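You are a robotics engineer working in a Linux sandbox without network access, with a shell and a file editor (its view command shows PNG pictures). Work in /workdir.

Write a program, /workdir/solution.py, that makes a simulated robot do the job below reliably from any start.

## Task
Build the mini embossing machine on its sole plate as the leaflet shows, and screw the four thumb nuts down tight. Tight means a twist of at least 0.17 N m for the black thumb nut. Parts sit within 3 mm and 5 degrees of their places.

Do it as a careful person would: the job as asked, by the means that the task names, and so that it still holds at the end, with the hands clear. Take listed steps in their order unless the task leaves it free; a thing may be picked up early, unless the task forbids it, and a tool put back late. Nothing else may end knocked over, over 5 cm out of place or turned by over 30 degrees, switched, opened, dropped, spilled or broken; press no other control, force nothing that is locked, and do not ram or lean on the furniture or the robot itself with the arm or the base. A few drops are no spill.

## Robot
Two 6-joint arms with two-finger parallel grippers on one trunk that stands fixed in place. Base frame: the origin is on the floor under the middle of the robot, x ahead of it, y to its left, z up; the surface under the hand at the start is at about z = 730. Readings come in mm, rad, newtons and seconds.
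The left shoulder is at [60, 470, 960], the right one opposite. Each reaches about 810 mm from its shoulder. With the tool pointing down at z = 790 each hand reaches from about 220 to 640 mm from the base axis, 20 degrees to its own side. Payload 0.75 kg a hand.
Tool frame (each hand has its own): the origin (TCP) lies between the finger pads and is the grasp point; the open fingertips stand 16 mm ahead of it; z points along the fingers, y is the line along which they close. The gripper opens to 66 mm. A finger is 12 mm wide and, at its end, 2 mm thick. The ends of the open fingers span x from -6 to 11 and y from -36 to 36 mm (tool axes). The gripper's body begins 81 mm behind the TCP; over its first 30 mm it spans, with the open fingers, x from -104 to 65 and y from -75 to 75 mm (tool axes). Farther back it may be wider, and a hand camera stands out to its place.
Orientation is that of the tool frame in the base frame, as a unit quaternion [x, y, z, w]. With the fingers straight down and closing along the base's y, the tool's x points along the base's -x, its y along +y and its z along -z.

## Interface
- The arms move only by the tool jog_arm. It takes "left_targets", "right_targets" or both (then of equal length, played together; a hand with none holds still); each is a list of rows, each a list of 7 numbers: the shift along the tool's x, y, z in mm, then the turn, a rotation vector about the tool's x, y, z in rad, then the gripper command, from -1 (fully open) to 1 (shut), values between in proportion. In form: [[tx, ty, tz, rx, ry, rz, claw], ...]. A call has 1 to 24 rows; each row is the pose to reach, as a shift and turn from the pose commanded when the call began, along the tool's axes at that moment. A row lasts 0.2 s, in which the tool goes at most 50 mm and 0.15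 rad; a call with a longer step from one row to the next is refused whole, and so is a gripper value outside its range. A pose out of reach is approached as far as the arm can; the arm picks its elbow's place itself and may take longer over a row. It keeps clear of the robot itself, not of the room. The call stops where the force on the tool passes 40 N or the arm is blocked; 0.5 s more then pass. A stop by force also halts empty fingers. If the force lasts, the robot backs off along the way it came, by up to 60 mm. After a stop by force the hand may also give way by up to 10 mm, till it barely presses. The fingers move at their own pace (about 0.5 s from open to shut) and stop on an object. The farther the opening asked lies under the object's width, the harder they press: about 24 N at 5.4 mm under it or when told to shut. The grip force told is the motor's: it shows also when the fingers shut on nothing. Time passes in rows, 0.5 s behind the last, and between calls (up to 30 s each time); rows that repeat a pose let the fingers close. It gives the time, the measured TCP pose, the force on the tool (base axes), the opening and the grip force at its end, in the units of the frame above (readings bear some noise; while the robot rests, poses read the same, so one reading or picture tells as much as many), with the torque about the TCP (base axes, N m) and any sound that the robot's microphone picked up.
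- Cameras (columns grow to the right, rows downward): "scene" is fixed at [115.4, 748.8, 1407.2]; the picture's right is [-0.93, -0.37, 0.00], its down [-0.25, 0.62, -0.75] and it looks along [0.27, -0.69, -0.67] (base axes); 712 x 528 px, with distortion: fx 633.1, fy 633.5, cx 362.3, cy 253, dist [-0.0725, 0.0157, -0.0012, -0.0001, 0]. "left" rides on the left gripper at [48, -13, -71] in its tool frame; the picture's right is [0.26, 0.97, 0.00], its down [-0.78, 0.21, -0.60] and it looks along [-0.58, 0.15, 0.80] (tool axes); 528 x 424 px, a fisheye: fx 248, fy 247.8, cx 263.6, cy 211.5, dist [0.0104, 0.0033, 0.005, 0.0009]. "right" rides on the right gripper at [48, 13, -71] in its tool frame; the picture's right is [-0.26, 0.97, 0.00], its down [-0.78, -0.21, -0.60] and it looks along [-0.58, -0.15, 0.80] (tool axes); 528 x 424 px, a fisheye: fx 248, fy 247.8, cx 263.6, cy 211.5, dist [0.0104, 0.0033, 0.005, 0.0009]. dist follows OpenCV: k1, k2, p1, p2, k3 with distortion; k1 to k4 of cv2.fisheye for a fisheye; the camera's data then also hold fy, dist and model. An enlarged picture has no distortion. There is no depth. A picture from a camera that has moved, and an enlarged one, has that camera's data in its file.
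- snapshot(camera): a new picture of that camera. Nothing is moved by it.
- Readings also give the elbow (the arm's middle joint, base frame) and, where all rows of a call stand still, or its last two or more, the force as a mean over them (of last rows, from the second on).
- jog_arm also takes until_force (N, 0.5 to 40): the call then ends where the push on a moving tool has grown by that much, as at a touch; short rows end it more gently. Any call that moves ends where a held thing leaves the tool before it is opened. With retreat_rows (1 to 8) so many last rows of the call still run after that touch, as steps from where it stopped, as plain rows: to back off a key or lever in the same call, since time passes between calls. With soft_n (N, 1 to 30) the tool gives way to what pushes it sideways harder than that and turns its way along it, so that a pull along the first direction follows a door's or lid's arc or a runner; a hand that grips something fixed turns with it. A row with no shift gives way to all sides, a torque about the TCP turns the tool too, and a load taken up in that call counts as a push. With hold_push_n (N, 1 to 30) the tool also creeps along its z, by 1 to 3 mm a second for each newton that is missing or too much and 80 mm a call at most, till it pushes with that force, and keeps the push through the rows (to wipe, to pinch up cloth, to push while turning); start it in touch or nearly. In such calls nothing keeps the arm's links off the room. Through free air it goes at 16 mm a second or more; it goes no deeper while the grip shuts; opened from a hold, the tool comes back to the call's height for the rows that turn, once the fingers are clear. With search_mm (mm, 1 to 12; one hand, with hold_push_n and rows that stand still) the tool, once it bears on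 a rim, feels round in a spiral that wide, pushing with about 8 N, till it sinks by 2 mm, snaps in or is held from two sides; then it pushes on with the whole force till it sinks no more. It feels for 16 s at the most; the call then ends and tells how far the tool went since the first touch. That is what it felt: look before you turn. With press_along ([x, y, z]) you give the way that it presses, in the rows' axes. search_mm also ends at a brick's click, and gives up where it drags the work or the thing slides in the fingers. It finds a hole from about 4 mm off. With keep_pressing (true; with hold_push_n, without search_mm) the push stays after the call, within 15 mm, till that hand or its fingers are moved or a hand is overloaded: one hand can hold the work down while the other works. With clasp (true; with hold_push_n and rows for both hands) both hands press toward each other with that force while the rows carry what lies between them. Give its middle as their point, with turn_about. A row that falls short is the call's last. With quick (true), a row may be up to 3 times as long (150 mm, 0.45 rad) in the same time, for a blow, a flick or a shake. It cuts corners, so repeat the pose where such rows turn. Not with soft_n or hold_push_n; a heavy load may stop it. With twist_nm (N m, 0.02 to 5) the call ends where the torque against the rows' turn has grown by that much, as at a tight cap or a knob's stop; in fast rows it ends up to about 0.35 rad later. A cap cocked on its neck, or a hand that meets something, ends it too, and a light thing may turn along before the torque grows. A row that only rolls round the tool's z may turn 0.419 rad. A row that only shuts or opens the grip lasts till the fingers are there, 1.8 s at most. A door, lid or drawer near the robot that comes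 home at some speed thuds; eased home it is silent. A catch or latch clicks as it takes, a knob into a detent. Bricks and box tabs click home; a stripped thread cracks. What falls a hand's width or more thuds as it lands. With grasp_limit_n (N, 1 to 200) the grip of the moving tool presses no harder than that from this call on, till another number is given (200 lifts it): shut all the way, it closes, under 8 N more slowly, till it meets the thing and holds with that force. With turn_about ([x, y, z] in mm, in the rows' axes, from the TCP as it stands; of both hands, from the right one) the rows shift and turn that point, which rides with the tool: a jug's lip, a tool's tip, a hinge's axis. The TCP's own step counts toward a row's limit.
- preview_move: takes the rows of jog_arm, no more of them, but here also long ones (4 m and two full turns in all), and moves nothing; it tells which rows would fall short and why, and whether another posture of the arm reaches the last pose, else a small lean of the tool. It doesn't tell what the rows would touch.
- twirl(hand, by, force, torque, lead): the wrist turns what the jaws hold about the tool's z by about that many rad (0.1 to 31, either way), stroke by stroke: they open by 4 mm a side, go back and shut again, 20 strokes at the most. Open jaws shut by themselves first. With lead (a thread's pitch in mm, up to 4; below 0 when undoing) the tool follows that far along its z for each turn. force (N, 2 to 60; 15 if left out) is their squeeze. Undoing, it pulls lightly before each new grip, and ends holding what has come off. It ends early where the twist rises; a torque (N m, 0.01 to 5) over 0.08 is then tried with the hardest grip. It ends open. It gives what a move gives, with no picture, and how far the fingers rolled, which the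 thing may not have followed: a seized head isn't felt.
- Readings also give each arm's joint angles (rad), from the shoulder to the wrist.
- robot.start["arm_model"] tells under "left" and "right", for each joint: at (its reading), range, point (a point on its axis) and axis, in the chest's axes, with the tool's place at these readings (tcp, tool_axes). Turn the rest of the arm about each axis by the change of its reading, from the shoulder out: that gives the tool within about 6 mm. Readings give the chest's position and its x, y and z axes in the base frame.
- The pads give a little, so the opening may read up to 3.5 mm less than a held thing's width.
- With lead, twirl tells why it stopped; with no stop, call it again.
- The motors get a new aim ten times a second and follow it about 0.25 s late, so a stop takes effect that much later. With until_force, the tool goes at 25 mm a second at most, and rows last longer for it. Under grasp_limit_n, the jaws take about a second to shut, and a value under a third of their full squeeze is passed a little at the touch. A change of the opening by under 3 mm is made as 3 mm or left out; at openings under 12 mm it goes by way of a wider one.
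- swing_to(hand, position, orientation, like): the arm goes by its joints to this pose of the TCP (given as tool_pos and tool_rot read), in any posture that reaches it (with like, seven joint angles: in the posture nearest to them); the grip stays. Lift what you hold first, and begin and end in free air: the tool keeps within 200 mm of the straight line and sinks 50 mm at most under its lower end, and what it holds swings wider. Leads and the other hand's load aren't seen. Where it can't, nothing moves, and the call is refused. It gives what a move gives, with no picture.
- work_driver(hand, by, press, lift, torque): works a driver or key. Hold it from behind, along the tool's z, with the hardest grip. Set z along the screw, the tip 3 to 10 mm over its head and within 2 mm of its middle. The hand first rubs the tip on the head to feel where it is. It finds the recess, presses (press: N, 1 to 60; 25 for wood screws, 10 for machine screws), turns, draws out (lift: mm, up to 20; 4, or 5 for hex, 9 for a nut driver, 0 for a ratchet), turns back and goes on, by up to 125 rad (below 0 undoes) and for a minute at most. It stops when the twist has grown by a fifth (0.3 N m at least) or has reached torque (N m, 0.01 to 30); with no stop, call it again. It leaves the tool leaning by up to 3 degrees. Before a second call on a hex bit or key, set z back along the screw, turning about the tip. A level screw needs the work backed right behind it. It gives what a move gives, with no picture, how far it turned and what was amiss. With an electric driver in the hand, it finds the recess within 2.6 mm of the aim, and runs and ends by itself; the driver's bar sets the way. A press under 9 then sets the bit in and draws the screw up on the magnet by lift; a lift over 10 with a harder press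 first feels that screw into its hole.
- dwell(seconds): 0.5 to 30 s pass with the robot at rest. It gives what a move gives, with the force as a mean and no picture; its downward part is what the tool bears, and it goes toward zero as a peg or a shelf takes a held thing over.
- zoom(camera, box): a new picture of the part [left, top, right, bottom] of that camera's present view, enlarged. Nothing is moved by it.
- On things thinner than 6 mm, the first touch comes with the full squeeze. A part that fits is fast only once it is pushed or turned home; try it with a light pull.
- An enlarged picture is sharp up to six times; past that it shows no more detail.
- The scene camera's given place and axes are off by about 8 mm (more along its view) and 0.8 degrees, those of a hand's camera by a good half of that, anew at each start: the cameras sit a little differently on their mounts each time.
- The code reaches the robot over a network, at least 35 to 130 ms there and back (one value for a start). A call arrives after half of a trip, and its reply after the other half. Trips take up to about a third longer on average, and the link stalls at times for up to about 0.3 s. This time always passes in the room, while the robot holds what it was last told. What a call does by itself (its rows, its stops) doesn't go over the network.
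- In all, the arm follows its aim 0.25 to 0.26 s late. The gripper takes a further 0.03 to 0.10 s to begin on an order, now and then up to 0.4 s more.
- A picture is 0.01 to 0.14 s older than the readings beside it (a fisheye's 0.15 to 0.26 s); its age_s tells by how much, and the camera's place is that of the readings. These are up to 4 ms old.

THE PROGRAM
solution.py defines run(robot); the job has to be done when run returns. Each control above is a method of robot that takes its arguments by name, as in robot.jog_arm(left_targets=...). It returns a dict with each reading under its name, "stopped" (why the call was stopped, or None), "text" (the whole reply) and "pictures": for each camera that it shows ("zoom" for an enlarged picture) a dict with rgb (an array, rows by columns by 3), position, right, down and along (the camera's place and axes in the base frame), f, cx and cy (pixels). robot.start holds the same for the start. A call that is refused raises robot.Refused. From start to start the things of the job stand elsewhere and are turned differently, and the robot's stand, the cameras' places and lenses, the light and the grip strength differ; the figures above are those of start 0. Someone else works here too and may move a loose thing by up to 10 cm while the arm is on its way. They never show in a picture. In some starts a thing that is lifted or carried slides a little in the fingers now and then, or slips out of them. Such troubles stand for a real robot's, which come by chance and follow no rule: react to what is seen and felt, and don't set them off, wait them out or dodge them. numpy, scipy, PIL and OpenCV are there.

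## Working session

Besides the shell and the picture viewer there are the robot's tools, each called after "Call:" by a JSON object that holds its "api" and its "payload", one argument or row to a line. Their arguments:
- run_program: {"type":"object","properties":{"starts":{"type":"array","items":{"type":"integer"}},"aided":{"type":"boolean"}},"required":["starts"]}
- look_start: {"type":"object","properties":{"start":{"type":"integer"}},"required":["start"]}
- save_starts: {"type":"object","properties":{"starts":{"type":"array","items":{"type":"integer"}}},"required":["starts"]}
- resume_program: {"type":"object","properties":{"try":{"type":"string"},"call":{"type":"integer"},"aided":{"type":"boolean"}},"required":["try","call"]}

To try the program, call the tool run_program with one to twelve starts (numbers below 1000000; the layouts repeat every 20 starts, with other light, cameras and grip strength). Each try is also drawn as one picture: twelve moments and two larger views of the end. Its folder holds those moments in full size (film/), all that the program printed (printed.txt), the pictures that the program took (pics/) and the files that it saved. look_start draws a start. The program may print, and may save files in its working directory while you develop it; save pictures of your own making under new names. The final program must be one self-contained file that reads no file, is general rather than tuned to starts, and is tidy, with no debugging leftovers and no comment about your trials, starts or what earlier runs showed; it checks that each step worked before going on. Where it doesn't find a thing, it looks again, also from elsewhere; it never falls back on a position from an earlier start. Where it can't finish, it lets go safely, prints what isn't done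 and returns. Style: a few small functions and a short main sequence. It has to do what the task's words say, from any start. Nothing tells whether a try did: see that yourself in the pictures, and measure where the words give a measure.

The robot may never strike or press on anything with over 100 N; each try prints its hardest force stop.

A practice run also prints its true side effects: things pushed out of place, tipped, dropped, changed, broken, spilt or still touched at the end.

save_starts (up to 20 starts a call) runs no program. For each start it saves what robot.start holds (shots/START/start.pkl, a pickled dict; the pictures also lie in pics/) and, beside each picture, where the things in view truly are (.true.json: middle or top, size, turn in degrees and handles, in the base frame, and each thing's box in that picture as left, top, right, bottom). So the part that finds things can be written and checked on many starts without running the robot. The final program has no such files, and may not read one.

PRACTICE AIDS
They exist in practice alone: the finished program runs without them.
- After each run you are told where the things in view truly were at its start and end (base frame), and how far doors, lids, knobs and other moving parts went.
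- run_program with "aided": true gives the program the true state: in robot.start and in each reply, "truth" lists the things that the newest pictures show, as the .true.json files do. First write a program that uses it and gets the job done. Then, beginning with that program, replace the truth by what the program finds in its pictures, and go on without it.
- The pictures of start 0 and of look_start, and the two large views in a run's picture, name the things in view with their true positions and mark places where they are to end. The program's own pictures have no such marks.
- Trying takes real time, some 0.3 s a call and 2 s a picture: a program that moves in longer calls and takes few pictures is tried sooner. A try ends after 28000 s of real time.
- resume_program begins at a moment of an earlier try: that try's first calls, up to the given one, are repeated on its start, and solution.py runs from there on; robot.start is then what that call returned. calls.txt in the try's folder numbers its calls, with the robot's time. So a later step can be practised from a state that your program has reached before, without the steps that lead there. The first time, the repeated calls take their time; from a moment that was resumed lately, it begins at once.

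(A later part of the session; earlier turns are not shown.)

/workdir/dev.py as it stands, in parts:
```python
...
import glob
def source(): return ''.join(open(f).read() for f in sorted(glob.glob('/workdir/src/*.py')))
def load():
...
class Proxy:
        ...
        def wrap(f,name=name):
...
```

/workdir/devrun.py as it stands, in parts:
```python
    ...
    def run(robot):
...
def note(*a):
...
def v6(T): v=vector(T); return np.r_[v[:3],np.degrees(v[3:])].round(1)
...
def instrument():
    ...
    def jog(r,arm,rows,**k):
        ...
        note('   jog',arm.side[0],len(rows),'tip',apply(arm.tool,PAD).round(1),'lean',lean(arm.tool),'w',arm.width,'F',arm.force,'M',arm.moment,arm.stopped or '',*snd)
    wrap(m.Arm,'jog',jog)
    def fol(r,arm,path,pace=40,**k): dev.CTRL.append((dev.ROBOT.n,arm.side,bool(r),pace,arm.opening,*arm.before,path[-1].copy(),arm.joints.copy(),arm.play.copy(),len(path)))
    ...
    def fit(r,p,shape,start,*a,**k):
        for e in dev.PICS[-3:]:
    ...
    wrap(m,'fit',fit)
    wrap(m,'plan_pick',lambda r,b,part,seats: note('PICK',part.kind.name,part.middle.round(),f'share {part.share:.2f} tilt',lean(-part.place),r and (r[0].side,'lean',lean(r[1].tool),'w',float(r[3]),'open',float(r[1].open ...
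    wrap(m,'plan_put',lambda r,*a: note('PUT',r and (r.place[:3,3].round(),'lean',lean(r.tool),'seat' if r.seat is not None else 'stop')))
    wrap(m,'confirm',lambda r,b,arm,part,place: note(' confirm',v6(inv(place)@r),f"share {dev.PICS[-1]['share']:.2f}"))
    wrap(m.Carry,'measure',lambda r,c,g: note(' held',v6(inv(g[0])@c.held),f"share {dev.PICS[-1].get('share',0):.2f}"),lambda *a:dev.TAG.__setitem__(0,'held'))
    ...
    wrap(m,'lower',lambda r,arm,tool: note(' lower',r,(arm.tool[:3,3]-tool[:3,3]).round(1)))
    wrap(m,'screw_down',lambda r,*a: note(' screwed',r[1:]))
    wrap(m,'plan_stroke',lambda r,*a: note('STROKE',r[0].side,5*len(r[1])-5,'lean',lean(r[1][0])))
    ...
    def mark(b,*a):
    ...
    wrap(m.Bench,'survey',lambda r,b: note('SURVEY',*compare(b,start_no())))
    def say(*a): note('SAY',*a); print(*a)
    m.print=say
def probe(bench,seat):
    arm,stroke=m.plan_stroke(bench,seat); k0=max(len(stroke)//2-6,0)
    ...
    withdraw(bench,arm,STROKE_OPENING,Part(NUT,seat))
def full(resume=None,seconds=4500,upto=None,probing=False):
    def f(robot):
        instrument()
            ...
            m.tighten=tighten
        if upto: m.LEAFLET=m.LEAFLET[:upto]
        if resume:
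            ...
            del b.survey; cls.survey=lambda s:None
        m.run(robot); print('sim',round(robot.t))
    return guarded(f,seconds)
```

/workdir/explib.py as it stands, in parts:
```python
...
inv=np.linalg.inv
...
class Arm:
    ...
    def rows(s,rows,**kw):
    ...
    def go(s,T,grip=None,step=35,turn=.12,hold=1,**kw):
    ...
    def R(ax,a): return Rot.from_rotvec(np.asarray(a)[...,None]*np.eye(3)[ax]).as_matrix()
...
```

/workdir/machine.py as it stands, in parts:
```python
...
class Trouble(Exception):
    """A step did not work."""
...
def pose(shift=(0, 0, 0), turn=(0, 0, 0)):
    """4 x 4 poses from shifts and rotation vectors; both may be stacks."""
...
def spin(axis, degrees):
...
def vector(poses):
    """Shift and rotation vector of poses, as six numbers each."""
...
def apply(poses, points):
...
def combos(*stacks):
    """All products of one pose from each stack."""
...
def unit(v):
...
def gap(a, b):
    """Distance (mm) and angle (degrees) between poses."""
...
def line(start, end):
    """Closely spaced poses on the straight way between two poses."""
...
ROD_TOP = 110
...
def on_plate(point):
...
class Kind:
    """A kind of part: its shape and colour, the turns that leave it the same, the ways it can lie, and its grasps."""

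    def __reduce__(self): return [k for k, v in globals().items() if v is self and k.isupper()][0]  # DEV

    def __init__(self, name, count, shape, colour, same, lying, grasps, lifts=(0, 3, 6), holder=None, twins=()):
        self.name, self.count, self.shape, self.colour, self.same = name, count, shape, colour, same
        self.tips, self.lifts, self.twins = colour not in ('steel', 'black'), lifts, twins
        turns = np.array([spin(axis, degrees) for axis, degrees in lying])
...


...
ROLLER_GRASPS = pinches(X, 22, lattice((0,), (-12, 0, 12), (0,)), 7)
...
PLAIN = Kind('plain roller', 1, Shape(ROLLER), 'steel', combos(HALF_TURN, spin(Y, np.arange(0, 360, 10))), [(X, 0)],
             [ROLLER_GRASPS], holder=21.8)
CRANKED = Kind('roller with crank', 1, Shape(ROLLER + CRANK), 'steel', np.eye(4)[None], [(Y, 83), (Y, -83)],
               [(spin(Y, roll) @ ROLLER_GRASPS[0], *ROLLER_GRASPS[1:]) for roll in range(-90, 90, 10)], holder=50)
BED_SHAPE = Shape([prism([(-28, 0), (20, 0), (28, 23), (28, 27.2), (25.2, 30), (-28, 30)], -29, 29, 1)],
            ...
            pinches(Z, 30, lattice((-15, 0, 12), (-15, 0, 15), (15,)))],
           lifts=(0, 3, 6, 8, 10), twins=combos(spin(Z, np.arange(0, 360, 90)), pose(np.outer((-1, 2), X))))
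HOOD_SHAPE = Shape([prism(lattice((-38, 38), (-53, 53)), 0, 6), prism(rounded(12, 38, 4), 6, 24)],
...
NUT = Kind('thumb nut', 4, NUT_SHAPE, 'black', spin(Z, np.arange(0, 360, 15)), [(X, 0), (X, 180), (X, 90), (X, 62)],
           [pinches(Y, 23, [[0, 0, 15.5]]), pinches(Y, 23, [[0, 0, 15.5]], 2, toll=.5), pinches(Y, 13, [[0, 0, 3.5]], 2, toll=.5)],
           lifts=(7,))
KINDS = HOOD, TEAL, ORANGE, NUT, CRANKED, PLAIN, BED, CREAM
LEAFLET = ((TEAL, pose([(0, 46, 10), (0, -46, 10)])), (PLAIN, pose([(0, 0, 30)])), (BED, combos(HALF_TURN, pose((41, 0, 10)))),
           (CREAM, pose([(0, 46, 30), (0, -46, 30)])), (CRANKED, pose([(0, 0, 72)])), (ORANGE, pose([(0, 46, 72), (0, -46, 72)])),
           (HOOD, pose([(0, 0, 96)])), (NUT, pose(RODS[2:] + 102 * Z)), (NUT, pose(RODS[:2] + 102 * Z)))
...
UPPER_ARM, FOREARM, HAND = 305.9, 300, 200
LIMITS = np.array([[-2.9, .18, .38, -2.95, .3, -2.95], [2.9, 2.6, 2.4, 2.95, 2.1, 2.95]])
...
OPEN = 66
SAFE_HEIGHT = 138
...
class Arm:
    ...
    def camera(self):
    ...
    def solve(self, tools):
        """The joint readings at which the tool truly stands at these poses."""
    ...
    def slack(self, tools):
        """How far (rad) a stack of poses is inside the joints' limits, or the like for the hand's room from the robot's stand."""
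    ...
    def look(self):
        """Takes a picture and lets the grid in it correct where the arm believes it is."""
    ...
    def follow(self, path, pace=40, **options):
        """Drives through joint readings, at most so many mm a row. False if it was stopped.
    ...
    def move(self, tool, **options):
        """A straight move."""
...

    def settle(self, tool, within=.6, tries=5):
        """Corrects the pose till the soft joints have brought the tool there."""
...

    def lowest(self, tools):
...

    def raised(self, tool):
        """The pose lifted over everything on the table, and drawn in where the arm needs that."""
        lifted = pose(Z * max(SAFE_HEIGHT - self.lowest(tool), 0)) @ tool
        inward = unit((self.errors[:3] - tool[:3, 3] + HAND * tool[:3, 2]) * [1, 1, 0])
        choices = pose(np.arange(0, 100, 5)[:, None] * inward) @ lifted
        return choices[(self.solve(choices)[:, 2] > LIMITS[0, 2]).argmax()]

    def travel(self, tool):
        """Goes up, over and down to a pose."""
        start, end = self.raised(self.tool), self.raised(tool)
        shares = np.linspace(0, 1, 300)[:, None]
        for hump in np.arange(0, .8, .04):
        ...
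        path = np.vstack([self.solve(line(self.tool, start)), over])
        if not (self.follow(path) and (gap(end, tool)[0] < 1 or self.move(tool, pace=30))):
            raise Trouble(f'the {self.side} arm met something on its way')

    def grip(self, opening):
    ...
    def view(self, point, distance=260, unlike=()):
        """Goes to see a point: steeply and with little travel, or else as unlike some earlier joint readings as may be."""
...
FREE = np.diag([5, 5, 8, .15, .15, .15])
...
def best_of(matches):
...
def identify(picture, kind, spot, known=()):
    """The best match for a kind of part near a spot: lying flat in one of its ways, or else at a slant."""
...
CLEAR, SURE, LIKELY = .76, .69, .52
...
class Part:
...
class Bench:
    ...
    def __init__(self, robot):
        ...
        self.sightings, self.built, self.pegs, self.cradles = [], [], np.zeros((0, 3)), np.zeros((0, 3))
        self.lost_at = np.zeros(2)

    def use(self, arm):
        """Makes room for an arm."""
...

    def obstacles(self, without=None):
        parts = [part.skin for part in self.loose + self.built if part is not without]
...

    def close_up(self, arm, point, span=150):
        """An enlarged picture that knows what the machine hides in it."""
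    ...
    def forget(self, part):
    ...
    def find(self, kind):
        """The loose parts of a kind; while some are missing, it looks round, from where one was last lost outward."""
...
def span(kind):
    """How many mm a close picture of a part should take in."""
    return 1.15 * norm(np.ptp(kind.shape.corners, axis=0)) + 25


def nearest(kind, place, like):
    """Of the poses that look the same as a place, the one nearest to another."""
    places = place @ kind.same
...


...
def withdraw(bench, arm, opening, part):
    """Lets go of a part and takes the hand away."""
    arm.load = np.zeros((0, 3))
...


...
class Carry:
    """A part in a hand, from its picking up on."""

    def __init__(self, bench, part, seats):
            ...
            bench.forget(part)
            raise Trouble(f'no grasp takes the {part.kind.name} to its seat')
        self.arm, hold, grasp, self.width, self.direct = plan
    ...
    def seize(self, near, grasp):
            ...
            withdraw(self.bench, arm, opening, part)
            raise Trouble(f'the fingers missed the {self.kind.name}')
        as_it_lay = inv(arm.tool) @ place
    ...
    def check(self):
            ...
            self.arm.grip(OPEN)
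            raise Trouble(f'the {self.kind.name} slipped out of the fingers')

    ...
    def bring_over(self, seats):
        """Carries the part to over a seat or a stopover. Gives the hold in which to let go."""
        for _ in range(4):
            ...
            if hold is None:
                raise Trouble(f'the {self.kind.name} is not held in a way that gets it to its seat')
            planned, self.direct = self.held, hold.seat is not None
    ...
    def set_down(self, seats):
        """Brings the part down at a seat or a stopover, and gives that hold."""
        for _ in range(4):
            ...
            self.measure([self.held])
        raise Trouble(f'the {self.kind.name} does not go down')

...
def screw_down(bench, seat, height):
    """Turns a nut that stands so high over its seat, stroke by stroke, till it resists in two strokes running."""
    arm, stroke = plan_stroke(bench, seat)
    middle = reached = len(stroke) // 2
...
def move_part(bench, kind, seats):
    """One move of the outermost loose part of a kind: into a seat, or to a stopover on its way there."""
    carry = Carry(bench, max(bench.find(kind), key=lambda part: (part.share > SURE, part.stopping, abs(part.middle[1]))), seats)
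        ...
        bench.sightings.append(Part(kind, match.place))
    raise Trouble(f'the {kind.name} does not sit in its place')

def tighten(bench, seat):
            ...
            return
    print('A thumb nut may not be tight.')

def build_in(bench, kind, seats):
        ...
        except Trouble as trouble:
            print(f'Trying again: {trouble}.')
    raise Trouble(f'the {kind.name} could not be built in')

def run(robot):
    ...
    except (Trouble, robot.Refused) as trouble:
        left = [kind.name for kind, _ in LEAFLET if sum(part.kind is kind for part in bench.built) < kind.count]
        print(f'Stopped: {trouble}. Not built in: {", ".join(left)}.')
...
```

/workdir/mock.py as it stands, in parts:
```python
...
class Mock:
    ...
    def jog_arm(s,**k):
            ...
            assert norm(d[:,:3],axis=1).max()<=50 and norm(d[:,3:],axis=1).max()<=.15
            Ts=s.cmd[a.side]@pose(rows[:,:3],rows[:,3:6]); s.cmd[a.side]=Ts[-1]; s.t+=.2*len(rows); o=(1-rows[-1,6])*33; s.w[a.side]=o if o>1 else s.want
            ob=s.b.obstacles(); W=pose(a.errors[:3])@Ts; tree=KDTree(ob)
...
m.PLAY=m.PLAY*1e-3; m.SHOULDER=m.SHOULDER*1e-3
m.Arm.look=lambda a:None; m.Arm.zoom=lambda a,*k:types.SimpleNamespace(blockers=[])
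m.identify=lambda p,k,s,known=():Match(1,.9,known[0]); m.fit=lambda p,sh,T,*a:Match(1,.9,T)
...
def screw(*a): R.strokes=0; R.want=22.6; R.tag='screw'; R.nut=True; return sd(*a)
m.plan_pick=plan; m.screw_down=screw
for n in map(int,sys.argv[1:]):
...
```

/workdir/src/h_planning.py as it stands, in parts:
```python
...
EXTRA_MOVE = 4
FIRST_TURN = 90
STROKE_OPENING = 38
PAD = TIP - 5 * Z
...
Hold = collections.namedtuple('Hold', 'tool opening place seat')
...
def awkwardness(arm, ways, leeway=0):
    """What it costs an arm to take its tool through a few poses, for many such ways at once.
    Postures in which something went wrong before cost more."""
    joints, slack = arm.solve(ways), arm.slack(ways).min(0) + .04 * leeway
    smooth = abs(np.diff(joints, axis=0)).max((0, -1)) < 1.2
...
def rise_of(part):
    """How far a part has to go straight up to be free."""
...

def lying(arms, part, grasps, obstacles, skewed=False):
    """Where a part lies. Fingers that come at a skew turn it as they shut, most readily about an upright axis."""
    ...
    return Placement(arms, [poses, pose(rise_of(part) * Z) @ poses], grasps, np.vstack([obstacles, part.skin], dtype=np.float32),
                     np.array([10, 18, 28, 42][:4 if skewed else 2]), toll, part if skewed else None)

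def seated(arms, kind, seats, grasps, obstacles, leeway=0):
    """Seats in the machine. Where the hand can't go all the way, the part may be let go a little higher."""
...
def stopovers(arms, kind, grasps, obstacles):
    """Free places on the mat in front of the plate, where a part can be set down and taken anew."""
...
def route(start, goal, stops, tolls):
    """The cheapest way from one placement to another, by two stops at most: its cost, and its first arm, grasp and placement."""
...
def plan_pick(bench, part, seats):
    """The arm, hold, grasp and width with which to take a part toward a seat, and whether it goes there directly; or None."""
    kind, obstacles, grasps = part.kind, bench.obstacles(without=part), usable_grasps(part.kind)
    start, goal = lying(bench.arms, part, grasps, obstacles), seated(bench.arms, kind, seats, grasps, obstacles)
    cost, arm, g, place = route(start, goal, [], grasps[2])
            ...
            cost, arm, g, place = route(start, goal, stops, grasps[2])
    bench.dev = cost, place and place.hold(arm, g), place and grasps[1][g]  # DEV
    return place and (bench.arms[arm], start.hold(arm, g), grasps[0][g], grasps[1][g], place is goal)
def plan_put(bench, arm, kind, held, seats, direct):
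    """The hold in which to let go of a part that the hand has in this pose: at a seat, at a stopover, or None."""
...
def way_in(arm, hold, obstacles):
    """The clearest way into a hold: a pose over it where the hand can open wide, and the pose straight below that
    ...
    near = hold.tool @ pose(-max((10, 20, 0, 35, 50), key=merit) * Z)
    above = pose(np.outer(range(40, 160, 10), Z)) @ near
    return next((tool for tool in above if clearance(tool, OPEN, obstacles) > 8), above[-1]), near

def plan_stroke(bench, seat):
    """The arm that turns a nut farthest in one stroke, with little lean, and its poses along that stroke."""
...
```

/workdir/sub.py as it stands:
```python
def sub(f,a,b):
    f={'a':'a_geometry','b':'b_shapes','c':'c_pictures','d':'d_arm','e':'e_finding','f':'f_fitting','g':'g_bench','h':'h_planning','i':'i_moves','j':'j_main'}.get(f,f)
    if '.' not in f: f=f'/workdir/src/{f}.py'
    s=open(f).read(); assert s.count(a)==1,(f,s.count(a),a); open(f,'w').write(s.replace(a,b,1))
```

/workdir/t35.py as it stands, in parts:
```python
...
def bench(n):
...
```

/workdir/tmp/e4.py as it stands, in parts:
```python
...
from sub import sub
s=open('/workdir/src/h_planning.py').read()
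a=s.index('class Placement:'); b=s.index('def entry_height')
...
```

```bash
cd /workdir; cat > tmp/e5.py <<'E'
import sys; sys.path.insert(0,'/workdir')
from sub import sub
# shapes
sub('b',"lifts=(0, 3, 6), holder=None, twins=()):","rim=ROD_TOP, lifts=(0, 3, 6), holder=None, twins=(), axis=0 * Z):")
sub('b',"self.tips, self.lifts, self.twins = colour not in ('steel', 'black'), lifts, twins","self.tips, self.rim, self.lifts, self.twins, self.axis = colour not in ('steel', 'black'), rim, lifts, twins, axis")
sub('b',"[ROLLER_GRASPS], holder=21.8)","[ROLLER_GRASPS], rim=41, holder=21.8, axis=Y)")
sub('b',"range(-90, 90, 10)], holder=50)","range(-90, 90, 10)], rim=83, holder=50)")
sub('b',"           lifts=(0, 3, 6, 8, 10), twins","           rim=17, lifts=(0, 3, 6, 8, 10), twins")
sub('b',"           lifts=(7,))","           lifts=(7,), axis=Z)")
sub('b','''    """A kind of part: its shape and colour, the turns that leave it the same, the ways it can lie, and its grasps."""''',
'''    """A kind of part: its shape and colour, the turns that leave it the same, the ways it can lie, and its grasps.
    On its way down into the machine it first meets something at the rim's height. It may be let go at the lifts
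    over its seat. Twins are poses that look much alike, and a round part has an axis."""''')
# arm
sub('d','''    def settle(self''','''    def insist(self, path, **options):
        """Drives through free air. The joints' friction alone can stop the arm, so it goes on from where it got to."""
        for _ in range(3):
            if self.follow(path, **options):
                return True
            if 'force' not in self.stopped:
                break
            path = path[abs(path - self.joints).max(1).argmin():]
        return False

    def feel_down(self):
        """Feels round with a held part that bears on a rim, and pushes it in."""
        self.jog(np.zeros((2, 6)), hold_push_n=4, search_mm=5, press_along=(-self.tool[2, :3]).tolist())
        self.play = 0 * self.play

    def settle(self''')
sub('d','''    def raised(self, tool):
        """The pose lifted over everything on the table, and drawn in where the arm needs that."""
        lifted = pose(Z * max(SAFE_HEIGHT - self.lowest(tool), 0)) @ tool
        inward = unit((self.errors[:3] - tool[:3, 3] + HAND * tool[:3, 2]) * [1, 1, 0])
        choices = pose(np.arange(0, 100, 5)[:, None] * inward) @ lifted
        return choices[(self.solve(choices)[:, 2] > LIMITS[0, 2]).argmax()]

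    def travel(self, tool):
        """Goes up, over and down to a pose."""
        start, end = self.raised(self.tool), self.raised(tool)
''','''    def raised(self, tool, by):
        """The pose lifted, and drawn in where the arm needs that."""
        inward = unit((self.errors[:3] - tool[:3, 3] + HAND * tool[:3, 2]) * [1, 1, 0])
        choices = pose(np.arange(0, 100, 2)[:, None] * inward + by * Z) @ tool
        return choices[(self.solve(choices)[:, 2] > LIMITS[0, 2] - .04).argmax()]

    def travel(self, tool):
        """Goes up, over everything on the table and down to a pose."""
        if max(gap(self.tool, tool)) < 10 and self.move(tool, pace=20):
            return
        start, end = (self.raised(place, max(SAFE_HEIGHT - self.lowest(place), 0)) for place in (self.tool, tool))
''')
sub('d','''        if not (self.follow(path) and (gap(end, tool)[0] < 1 or self.move(tool, pace=30))):''','''        if not (self.insist(path) and (gap(end, tool)[0] < 1 or self.insist(self.solve(line(self.tool, tool)), pace=30))):''')
# planning
sub('h',"FIRST_TURN = 90","FIRST_TURN = 60")
sub('h',"""    above = pose(np.outer(range(40, 160, 10), Z)) @ near
""","""    above = [arm.raised(near, by) for by in range(40, 160, 10)]
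""")
sub('h',"def lying(arms, part, grasps, obstacles, skewed=False):","def lying(arms, part, grasps, obstacles, skewed=False, leeway=0):")
sub('h',"toll, part if skewed else None)","toll, part if skewed else None, leeway=leeway)")
sub('h',"arm.slack(ways).min(0) + .04 * leeway","arm.slack(ways).min(0) + .03 * leeway")
s=open('/workdir/src/h_planning.py').read()
a=s.index('    start, goal = lying('); b=s.index('    bench.dev')
s=s[:a]+'''    arms, stops, plans = bench.arms, [], []
    for tries, enough in enumerate((2 * EXTRA_MOVE, 5 * EXTRA_MOVE, 8 * EXTRA_MOVE, np.inf)):
        leeway = 1.5 * (tries == 3)
        if tries in (0, 3):
            goal = seated(arms, kind, seats, grasps, obstacles, leeway / 2)
        if tries == 1:
            stops = stopovers(arms, kind, grasps, obstacles)
        else:
            start = lying(arms, part, grasps, obstacles, tries > 1 and kind.tips, leeway)
        cost, arm, g, place = route(start, goal, stops, grasps[2])
        if cost < enough:
            break
'''.replace("arms, stops, plans = bench.arms, [], []","arms, stops = bench.arms, []")+s[b:]
s=s.replace('''and whether it goes there directly; or None."""''','''and whether it goes there directly; or None.
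    It tries the direct way first, then stopovers, then skewed pinches, and last of all less room for the hand."""''')
open('/workdir/src/h_planning.py','w').write(s)
sub('g',"        self.lost_at = np.zeros(2)\n","        self.lost_at, self.attempt = np.zeros(2), None\n")
sub('g','''    def obstacles(self''','''    def note_mishap(self):
        """Makes the posture of the last attempt less welcome."""
        if self.attempt:
            arm, tool = self.attempt
            arm.mishaps.append(arm.solve(tool))
        self.attempt = None

    def obstacles(self''')
E
python3 tmp/e5.py
cat > src/i_moves.py <<'E'


# ---------------------------------------------------------------- moving parts

NEAR_REACHES = 20, 14, 10, 7, 5, 3, 3
NUT_TURNS, NUT_TWIST = 5.8, .22


def span(kind):
    """How many mm a close picture of a part should take in."""
    return 1.15 * norm(np.ptp(kind.shape.corners, axis=0)) + 25


def nearest(kind, place, like):
    """Of the poses that look the same as a place, the one nearest to another."""
    places = place @ kind.same
    place = places[gap(like, places)[1].argmin()]
    return place @ pose(turn=kind.axis * vector(inv(place) @ like)[3:])


def confirm(bench, arm, part):
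    """Looks closely at a part. Gives it as it truly lies, if that is about where it was seen."""
    kind = part.kind
    arm.look()
    picture = bench.close_up(arm, part.middle, span(kind) + 20)
    if on_plate(part.middle):
        match = fit(picture, kind.shape, part.place, FREE / 3)
    else:
        match = identify(picture, kind, part.middle, [part.place])
    seen = Part(kind, nearest(kind, match.place, part.place))
    bench.forget(part)
    if match.share > LIKELY and norm(seen.middle - part.middle) < 6 and gap(seen.place, part.place)[1] < 10:
        return seen
    if match.share > SURE:
        bench.sightings.append(seen)
    raise Trouble(f'the {kind.name} is not where it was seen')


def withdraw(bench, arm, opening, part):
    """Lets go of a part and takes the hand away."""
    arm.load = np.zeros((0, 3))
    arm.grip(opening)
    above, near = way_in(arm, Hold(arm.tool, opening, None, None), np.vstack([bench.obstacles(), part.skin], dtype=np.float32))
    if arm.insist(arm.solve(np.vstack([line(arm.tool, near), line(near, above)])), pace=12):
        arm.grip(OPEN)


def lower(arm, tool):
    """Goes straight down to a pose in stages, the first one short. False if it sticks."""
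    drop = arm.tool[2, 3] - tool[2, 3]
    for height in [*np.arange(drop - 11, 5, -18), 0]:
        stage = pose(height * Z) @ tool
        if not arm.move(stage, pace=6) or arm.tool[2, 3] - stage[2, 3] > 4.5:
            return False
    return arm.settle(tool, within=1, tries=1)


class Carry:
    """A part in a hand, from its picking up on."""

    def __init__(self, bench, part, seats):
        self.bench, self.kind = bench, part.kind
        plan = plan_pick(bench, part, seats)
        if plan is None:
            bench.forget(part)
            raise Trouble(f'no grasp takes the {part.kind.name} to its seat')
        self.arm, hold, self.grasp, self.width, self.direct = plan
        bench.attempt = self.arm, hold.tool
        above, near = way_in(self.arm, hold, bench.obstacles())
        bench.use(self.arm).travel(above)
        seen = confirm(bench, self.arm, part)
        shift = seen.place @ inv(part.place)
        self.origin = Hold(shift @ hold.tool, hold.opening, shift @ hold.place, None)
        self.seize(seen, shift @ near)

    def seize(self, part, near):
        arm, (tool, opening, place, _) = self.arm, self.origin
        arm.opening, as_it_lay = opening, nearest(self.kind, part.place, place)
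        if arm.move(pose(15 * Z) @ near, pace=20) and arm.settle(pose(15 * Z) @ near, within=1.2, tries=2) and arm.follow(
                arm.solve(np.vstack([line(arm.tool, near), line(near, tool)])), pace=7) and arm.settle(tool, within=1.2, tries=3):
            arm.grip(0)
        if arm.opening or not -3.5 < arm.width - self.width < 3.5 + .4 * gap(as_it_lay, place)[1]:
            withdraw(self.bench, arm, opening, part)
            raise Trouble(f'the fingers missed the {self.kind.name}')
        guesses = [self.squared(inv(arm.tool) @ place), inv(arm.tool) @ as_it_lay]
        arm.load = apply(guesses[0], self.kind.shape.corners)
        arm.insist(arm.solve(line(arm.tool, arm.raised(tool, rise_of(part)))), pace=12)
        self.measure(guesses)

    def squared(self, held):
        """A pose in the hand, with the pinched faces brought flat onto the pads."""
        held = pose(PAD, np.cross((held @ self.grasp)[:3, 1], Y)) @ pose(-PAD) @ held
        return pose(-apply(held @ self.grasp, PAD) * Y) @ held

    def check(self):
        if self.arm.width < self.width - 4:
            self.arm.load, self.bench.lost_at = np.zeros((0, 3)), self.arm.tool[:2, 3]
            self.arm.grip(OPEN)
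            raise Trouble(f'the {self.kind.name} slipped out of the fingers')

    def measure(self, guesses):
        """Finds how the part sits between the fingers: square to them, unless it is plainly not."""
        self.check()
        arm, shape = self.arm, self.kind.shape
        picture = self.bench.close_up(arm, apply(arm.tool @ guesses[0], shape.middle), span(self.kind))
        axes = np.kron(np.eye(2), arm.tool[:3, :3])
        slips = combos(pose([0 * Z, 6 * Z]), pose(PAD), spin(Y, np.array([0, -14, 14])), pose(-PAD), guesses)
        match = best_of(fit(picture, shape, arm.tool @ guess, axes * [4, .7, 4, .03, .15, .03], NEAR_REACHES) for guess in slips)
        self.held = inv(arm.tool) @ match.place
        if gap(self.held, self.squared(self.held))[1] < 4:
            match = fit(picture, shape, arm.tool @ self.squared(self.held), axes * [2, .7, 2, .006, .1, .012], NEAR_REACHES[3:])
            self.held = inv(arm.tool) @ match.place
        arm.load = apply(self.held, shape.corners)

    def bring_over(self, seats):
        """Carries the part to over a seat or a stopover. Gives the hold in which to let go."""
        for _ in range(4):
            hold = plan_put(self.bench, self.arm, self.kind, self.held, seats, self.direct)
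            if hold is None:
                raise Trouble(f'the {self.kind.name} is not held in a way that gets it to its seat')
            planned, self.direct, self.bench.attempt = self.held, hold.seat is not None, (self.arm, hold.tool)
            self.arm.travel(pose(rise_of(Part(self.kind, hold.place)) * Z) @ hold.tool)
            self.arm.look()
            self.measure([planned])
            distance, angle = gap(planned, self.held)
            if distance < 2.5 and angle < 4:
                break
        return hold._replace(tool=hold.place @ inv(self.held))

    def insert(self, hold):
        """Brings the part down into its seat, by feel where it sticks. False if it has not gone in."""
        arm, kind = self.arm, self.kind
        mouth = pose((kind.rim + 4 - hold.place[2, 3]) * Z) @ hold.tool
        arm.move(pose(3 * Z) @ mouth, pace=15)
        arm.settle(mouth, within=.7)
        down = lower(arm, hold.tool)
        if kind is NUT or down and hold.place[2, 3] < kind.rim - 5:
            return down
        self.check()
        arm.feel_down()
        self.measure([self.held])
        place = arm.tool @ self.held
        return place[2, 3] < kind.rim - 3.5 and norm(place[:2, 3] - hold.place[:2, 3]) < 4 and tilt(kind, place, hold.place) < 8

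    def set_down(self, seats):
        """Brings the part down at a seat or a stopover, and gives that hold."""
        for _ in range(6):
            hold = self.bring_over(seats)
            if hold.seat is None:
                self.arm.move(pose(14 * Z) @ hold.tool, pace=15)
                self.arm.settle(pose(11 * Z) @ hold.tool, within=2)
            if lower(self.arm, hold.tool) if hold.seat is None else self.insert(hold):
                self.check()
                return hold
            self.bench.note_mishap()
            self.arm.move(pose(rise_of(Part(self.kind, hold.place)) * Z) @ hold.tool, pace=12)
            self.measure([self.held])
        raise Trouble(f'the {self.kind.name} does not go down')

    def put_back(self):
        tool, opening, place, _ = self.origin
        part = Part(self.kind, place)
        self.arm.travel(pose(rise_of(part) * Z) @ tool)
        lower(self.arm, tool)
        withdraw(self.bench, self.arm, opening, part)
        self.bench.sightings.append(part)

    def start_thread(self, hold):
        """Turns a nut onto its rod, as far as the wrist goes in one stroke."""
        tools = pose(-Z) @ hold.place @ spin(Z, -np.arange(0, 2 * FIRST_TURN + 1, 5)) @ inv(self.held)
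        reach = np.r_[np.isfinite(awkwardness(self.arm, np.array([tools[:-1], tools[1:]]))), False]
        self.arm.follow(self.arm.solve(tools[:FIRST_TURN // 5 + 1 + reach[FIRST_TURN // 5:].argmin()]))


def tilt(kind, place, like):
    return gap(nearest(kind, place, like), like)[1]


def is_seated(kind, place, seat):
    offset = apply(place, kind.shape.middle) - apply(seat, kind.shape.middle)
    if kind is NUT:
        return norm(offset[:2]) < 3 and offset[2] < 10 and place[2, 2] > .97
    if kind is CRANKED:
        return norm(place[:3, 3] - seat[:3, 3]) < 3 and place[1, 1] > np.cos(np.radians(4.5))
    return norm(offset) < 3 and tilt(kind, place, seat) < 4.5


def inspect(bench, arm, kind, seat):
    """The best match for a part that was let go at or over a seat, from nearby or else from above.
    One view tells the distance poorly, so the seat has a say in that."""
    middle, matches, views = apply(seat, kind.shape.middle), [], []
    for again in range(3):
        if again:
            arm.view(middle, 200, unlike=views)
        views.append(arm.joints)
        arm.look()
        picture = bench.close_up(arm, middle, span(kind) + 20)
        heights = [height for height in (0, 4, 8, 16, 24, 32, 44, 56, 70) if seat[2, 3] + height < kind.rim + 15]
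        match = best_of(fit(picture, kind.shape, pose(height * Z) @ seat, FREE / 2, NEAR_REACHES[1:]) for height in heights)
        sight = middle - picture.camera[:3, 3]
        share = np.clip((middle - apply(match.place, kind.shape.middle)) @ sight / (sight @ sight), -.01, .01)
        matches.append(match._replace(place=pose(share * sight) @ match.place))
        if match.share > LIKELY and is_seated(kind, matches[-1].place, seat):
            return matches[-1]
    return best_of(matches)


def screw_down(bench, seat, height):
    """Turns a nut that stands so high over its seat, stroke by stroke, till it resists in two strokes running.
    Gives the arm, whether the nut resisted, and the turns made."""
    arm, stroke = plan_stroke(bench, seat)
    middle = reached = len(stroke) // 2
    hold = Hold(pose(height * Z) @ stroke[middle], STROKE_OPENING, None, None)
    above, near = way_in(arm, hold, bench.obstacles())
    bench.use(arm).travel(above)
    arm.look()
    arm.opening = STROKE_OPENING
    arm.insist(arm.solve(np.vstack([line(arm.tool, near), line(near, hold.tool)])), pace=10)
    turns, stops = 0, 0
    while turns < height + 2.5 and stops < 2:
        tools = pose(max(height - turns, 0) * Z) @ stroke
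        arm.opening = STROKE_OPENING
        arm.insist(arm.solve(tools[reached::-1]))
        arm.settle(tools[0], within=2, tries=2)
        arm.opening = 0
        arm.follow(arm.solve(tools), twist_nm=NUT_TWIST)
        reached = gap(arm.tool, tools)[1].argmin()
        turns, stops = turns + max(reached, 4) / 72, (stops + 1) * ('torque' in (arm.stopped or ''))
        if abs(arm.width - 23) > 3:
            break
    arm.opening = STROKE_OPENING
    arm.insist(arm.solve(tools[np.linspace(reached, middle, 22).astype(int)]))
    withdraw(bench, arm, STROKE_OPENING, Part(NUT, seat))
    return arm, stops == 2, turns


def tighten(bench, seat):
    """Screws a nut down till it resists and is seen to be low."""
    height = NUT_TURNS
    for _ in range(3):
        arm, resists, turns = screw_down(bench, seat, height)
        match = inspect(bench, arm, NUT, seat)
        height = np.clip(match.place[2, 3] - seat[2, 3] - .5, 0, height) if match.share > LIKELY else max(height - turns, 0)
        if resists and height < 2:
            return
    print('A thumb nut may not be tight.')


def move_part(bench, kind, seats):
    """One move of the outermost loose part of a kind: into a seat, or to a stopover on its way there."""
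    carry = Carry(bench, max(bench.find(kind), key=lambda part: (part.share > SURE, part.stopping, abs(part.middle[1]))), seats)
    arm = carry.arm
    try:
        hold = carry.set_down(seats)
    except Trouble:
        carry.check()
        carry.put_back()
        raise
    if kind is NUT and hold.seat is not None:
        carry.start_thread(hold)
    part = Part(kind, hold.place if hold.seat is None else arm.tool @ carry.held)
    withdraw(bench, arm, hold.opening, part)
    if hold.seat is None:
        part.stopping = True
        bench.sightings.append(part)
        return
    match = inspect(bench, arm, kind, hold.seat)
    if match.share > LIKELY and is_seated(kind, match.place, hold.seat):
        bench.built.append(Part(kind, hold.seat))
        if kind is NUT:
            tighten(bench, hold.seat)
        return
    bench.lost_at = part.middle[:2]
    if match.share > LIKELY:
        bench.sightings.append(Part(kind, match.place))
    raise Trouble(f'the {kind.name} does not sit in its place')


def build_in(bench, kind, seats):
    """Brings parts of a kind to these seats."""
    for _ in range(8 * len(seats) + 1):
        free = [seat for seat in seats if all(norm(apply(seat, kind.shape.middle) - part.middle) > 3 for part in bench.built)]
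        if not free:
            return
        try:
            move_part(bench, kind, free)
        except Trouble as trouble:
            bench.note_mishap()
            print(f'Trying again: {trouble}.')
    raise Trouble(f'the {kind.name} could not be built in')
E
cat > tmp/e6.py <<'E'
import sys; sys.path.insert(0,'/workdir')
from sub import sub
sub('j',"for kind, _ in LEAFLET if","for kind in KINDS if")
sub('devrun.py',"lambda r,b,arm,part,place: note(' confirm',v6(inv(place)@r),","lambda r,b,arm,part: note(' confirm',v6(inv(part.place)@r.place),")
sub('devrun.py',"'seat' if b.dev[1].seat is not None else 'stop'))","'seat' if b.dev[1].seat is not None else 'stop','skew',round(float(tilt(part.kind,r[1].place,part.place)))))")
sub('devrun.py',"    wrap(m,'screw_down'","    wrap(m.Carry,'insert',lambda r,c,hold: note(' insert',r,v6(inv(hold.place)@c.arm.tool@c.held)))\n    wrap(m.Arm,'feel_down',lambda r,arm: note(' FELT',[l for l in dev.ROBOT.last['text'].split('\\n') if 'first touch' in l]))\n    wrap(m,'screw_down'")
sub('devrun.py',"def say(*a): note('SAY',*a); print(*a)","def say(*a):\n        note('SAY',*a)\n        if not a[0].startswith('Trying'): print(*a)")
sub('devrun.py',"m.run(robot); print('sim',round(robot.t))","m.run(robot); note('END'); print('sim',round(robot.t))")
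sub('mock.py',"            Ts=s.cmd","            if 'search_mm' in k: rows[:,:3]=np.array(k['press_along'])*max(0,(a.tool@R.carry.held)[2,3]-10)\n            Ts=s.cmd")
sub('mock.py',"m.plan_pick=plan;","ins=m.Carry.insert\ndef insert(c,h): R.carry=c; return ins(c,h)\nm.Carry.insert=insert; m.plan_pick=plan;")
sub('mock.py',"types.SimpleNamespace(blockers=[])","types.SimpleNamespace(blockers=[],camera=a.camera)")
E
python3 tmp/e6.py;  export OPENBLAS_NUM_THREADS=1; python3 dev.py; (timeout 560 python3 mock.py 0 1 2 3 4 5 6 7 8 9 > tmp/a.txt 2>&1 &  timeout 560 python3 mock.py 10 11 12 13 14 15 16 17 18 19 > tmp/b.txt 2>&1; wait); cat tmp/a.txt tmp/b.txt | cut -c1-330
```

```text
0 built 15 moves 16 calls 334 sim 654 cpu 23 {'feed b hand': (2, -1.7)}
1 built 15 moves 18 calls 370 sim 749 cpu 50 {'feed b hand': (4, -2.3)}
2 built 15 moves 16 calls 340 sim 705 cpu 40 {'feed b hand': (4, -2.3)}
3 built 15 moves 19 calls 382 sim 759 cpu 29 {'feed b hand': (2, -1.7), 'thumb  hand': (7, -0.9)}
4 built 15 moves 19 calls 383 sim 774 cpu 42 {'feed b hand': (2, -1.9)}
5 built 15 moves 16 calls 332 sim 683 cpu 18 {'feed b hand': (4, -1.5), 'thumb  limit2': (1, -0.06)}
6 built 15 moves 16 calls 341 sim 704 cpu 19 {'feed b hand': (4, -1.5)}
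7 built 15 moves 16 calls 332 sim 686 cpu 18 {'feed b hand': (4, -2.4)}
8 built 15 moves 18 calls 362 sim 705 cpu 28 {}
9 built 15 moves 16 calls 333 sim 673 cpu 15 {'feed b hand': (4, -2.3)}
10 built 15 moves 16 calls 334 sim 660 cpu 18 {'feed b hand': (4, -2.3)}
11 built 15 moves 16 calls 336 sim 683 cpu 39 {'feed b hand': (4, -1.4)}
12 built 15 moves 17 calls 353 sim 718 cpu 23 {'feed b hand': (2, -1.7), 'thumb  limit2': (6, -0.34)}
13 built 15 moves 16 calls 340 sim 695 cpu 15 {'feed b hand': (4, -2.4), 'orange limit4': (14, -0.16)}
14 built 15 moves 16 calls 335 sim 668 cpu 22 {'feed b hand': (4, -2.3), 'orange limit4': (3, -0.07)}
15 built 15 moves 15 calls 318 sim 657 cpu 41 {'feed b hand': (4, -1.5)}
16 built 15 moves 16 calls 332 sim 658 cpu 18 {'feed b hand': (4, -2.3)}
17 built 15 moves 17 calls 350 sim 709 cpu 19 {'feed b hand': (4, -1.5)}
18 built 15 moves 19 calls 388 sim 784 cpu 45 {'feed b hand': (4, -1.5), 'thumb  limit2': (4, -0.14)}
19 built 15 moves 15 calls 323 sim 662 cpu 11 {'feed b hand': (4, -4.0)}
```

```bash
cd /workdir; cat > tmp/e7.py <<'E'
import sys; sys.path.insert(0,'/workdir')
from sub import sub
sub('devrun.py',"probing=False):","probing=False,screw=True):")
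sub('devrun.py',"        if upto:","        if not screw: m.tighten=lambda *a:None\n        if upto:")
E
python3 tmp/e7.py; python3 dev.py; cat > solution.py <<'E'
import sys; sys.path.insert(0,'/workdir')
from devrun import *
run=full(seconds=3300,screw=False)
E
```

```text
(no output)
```

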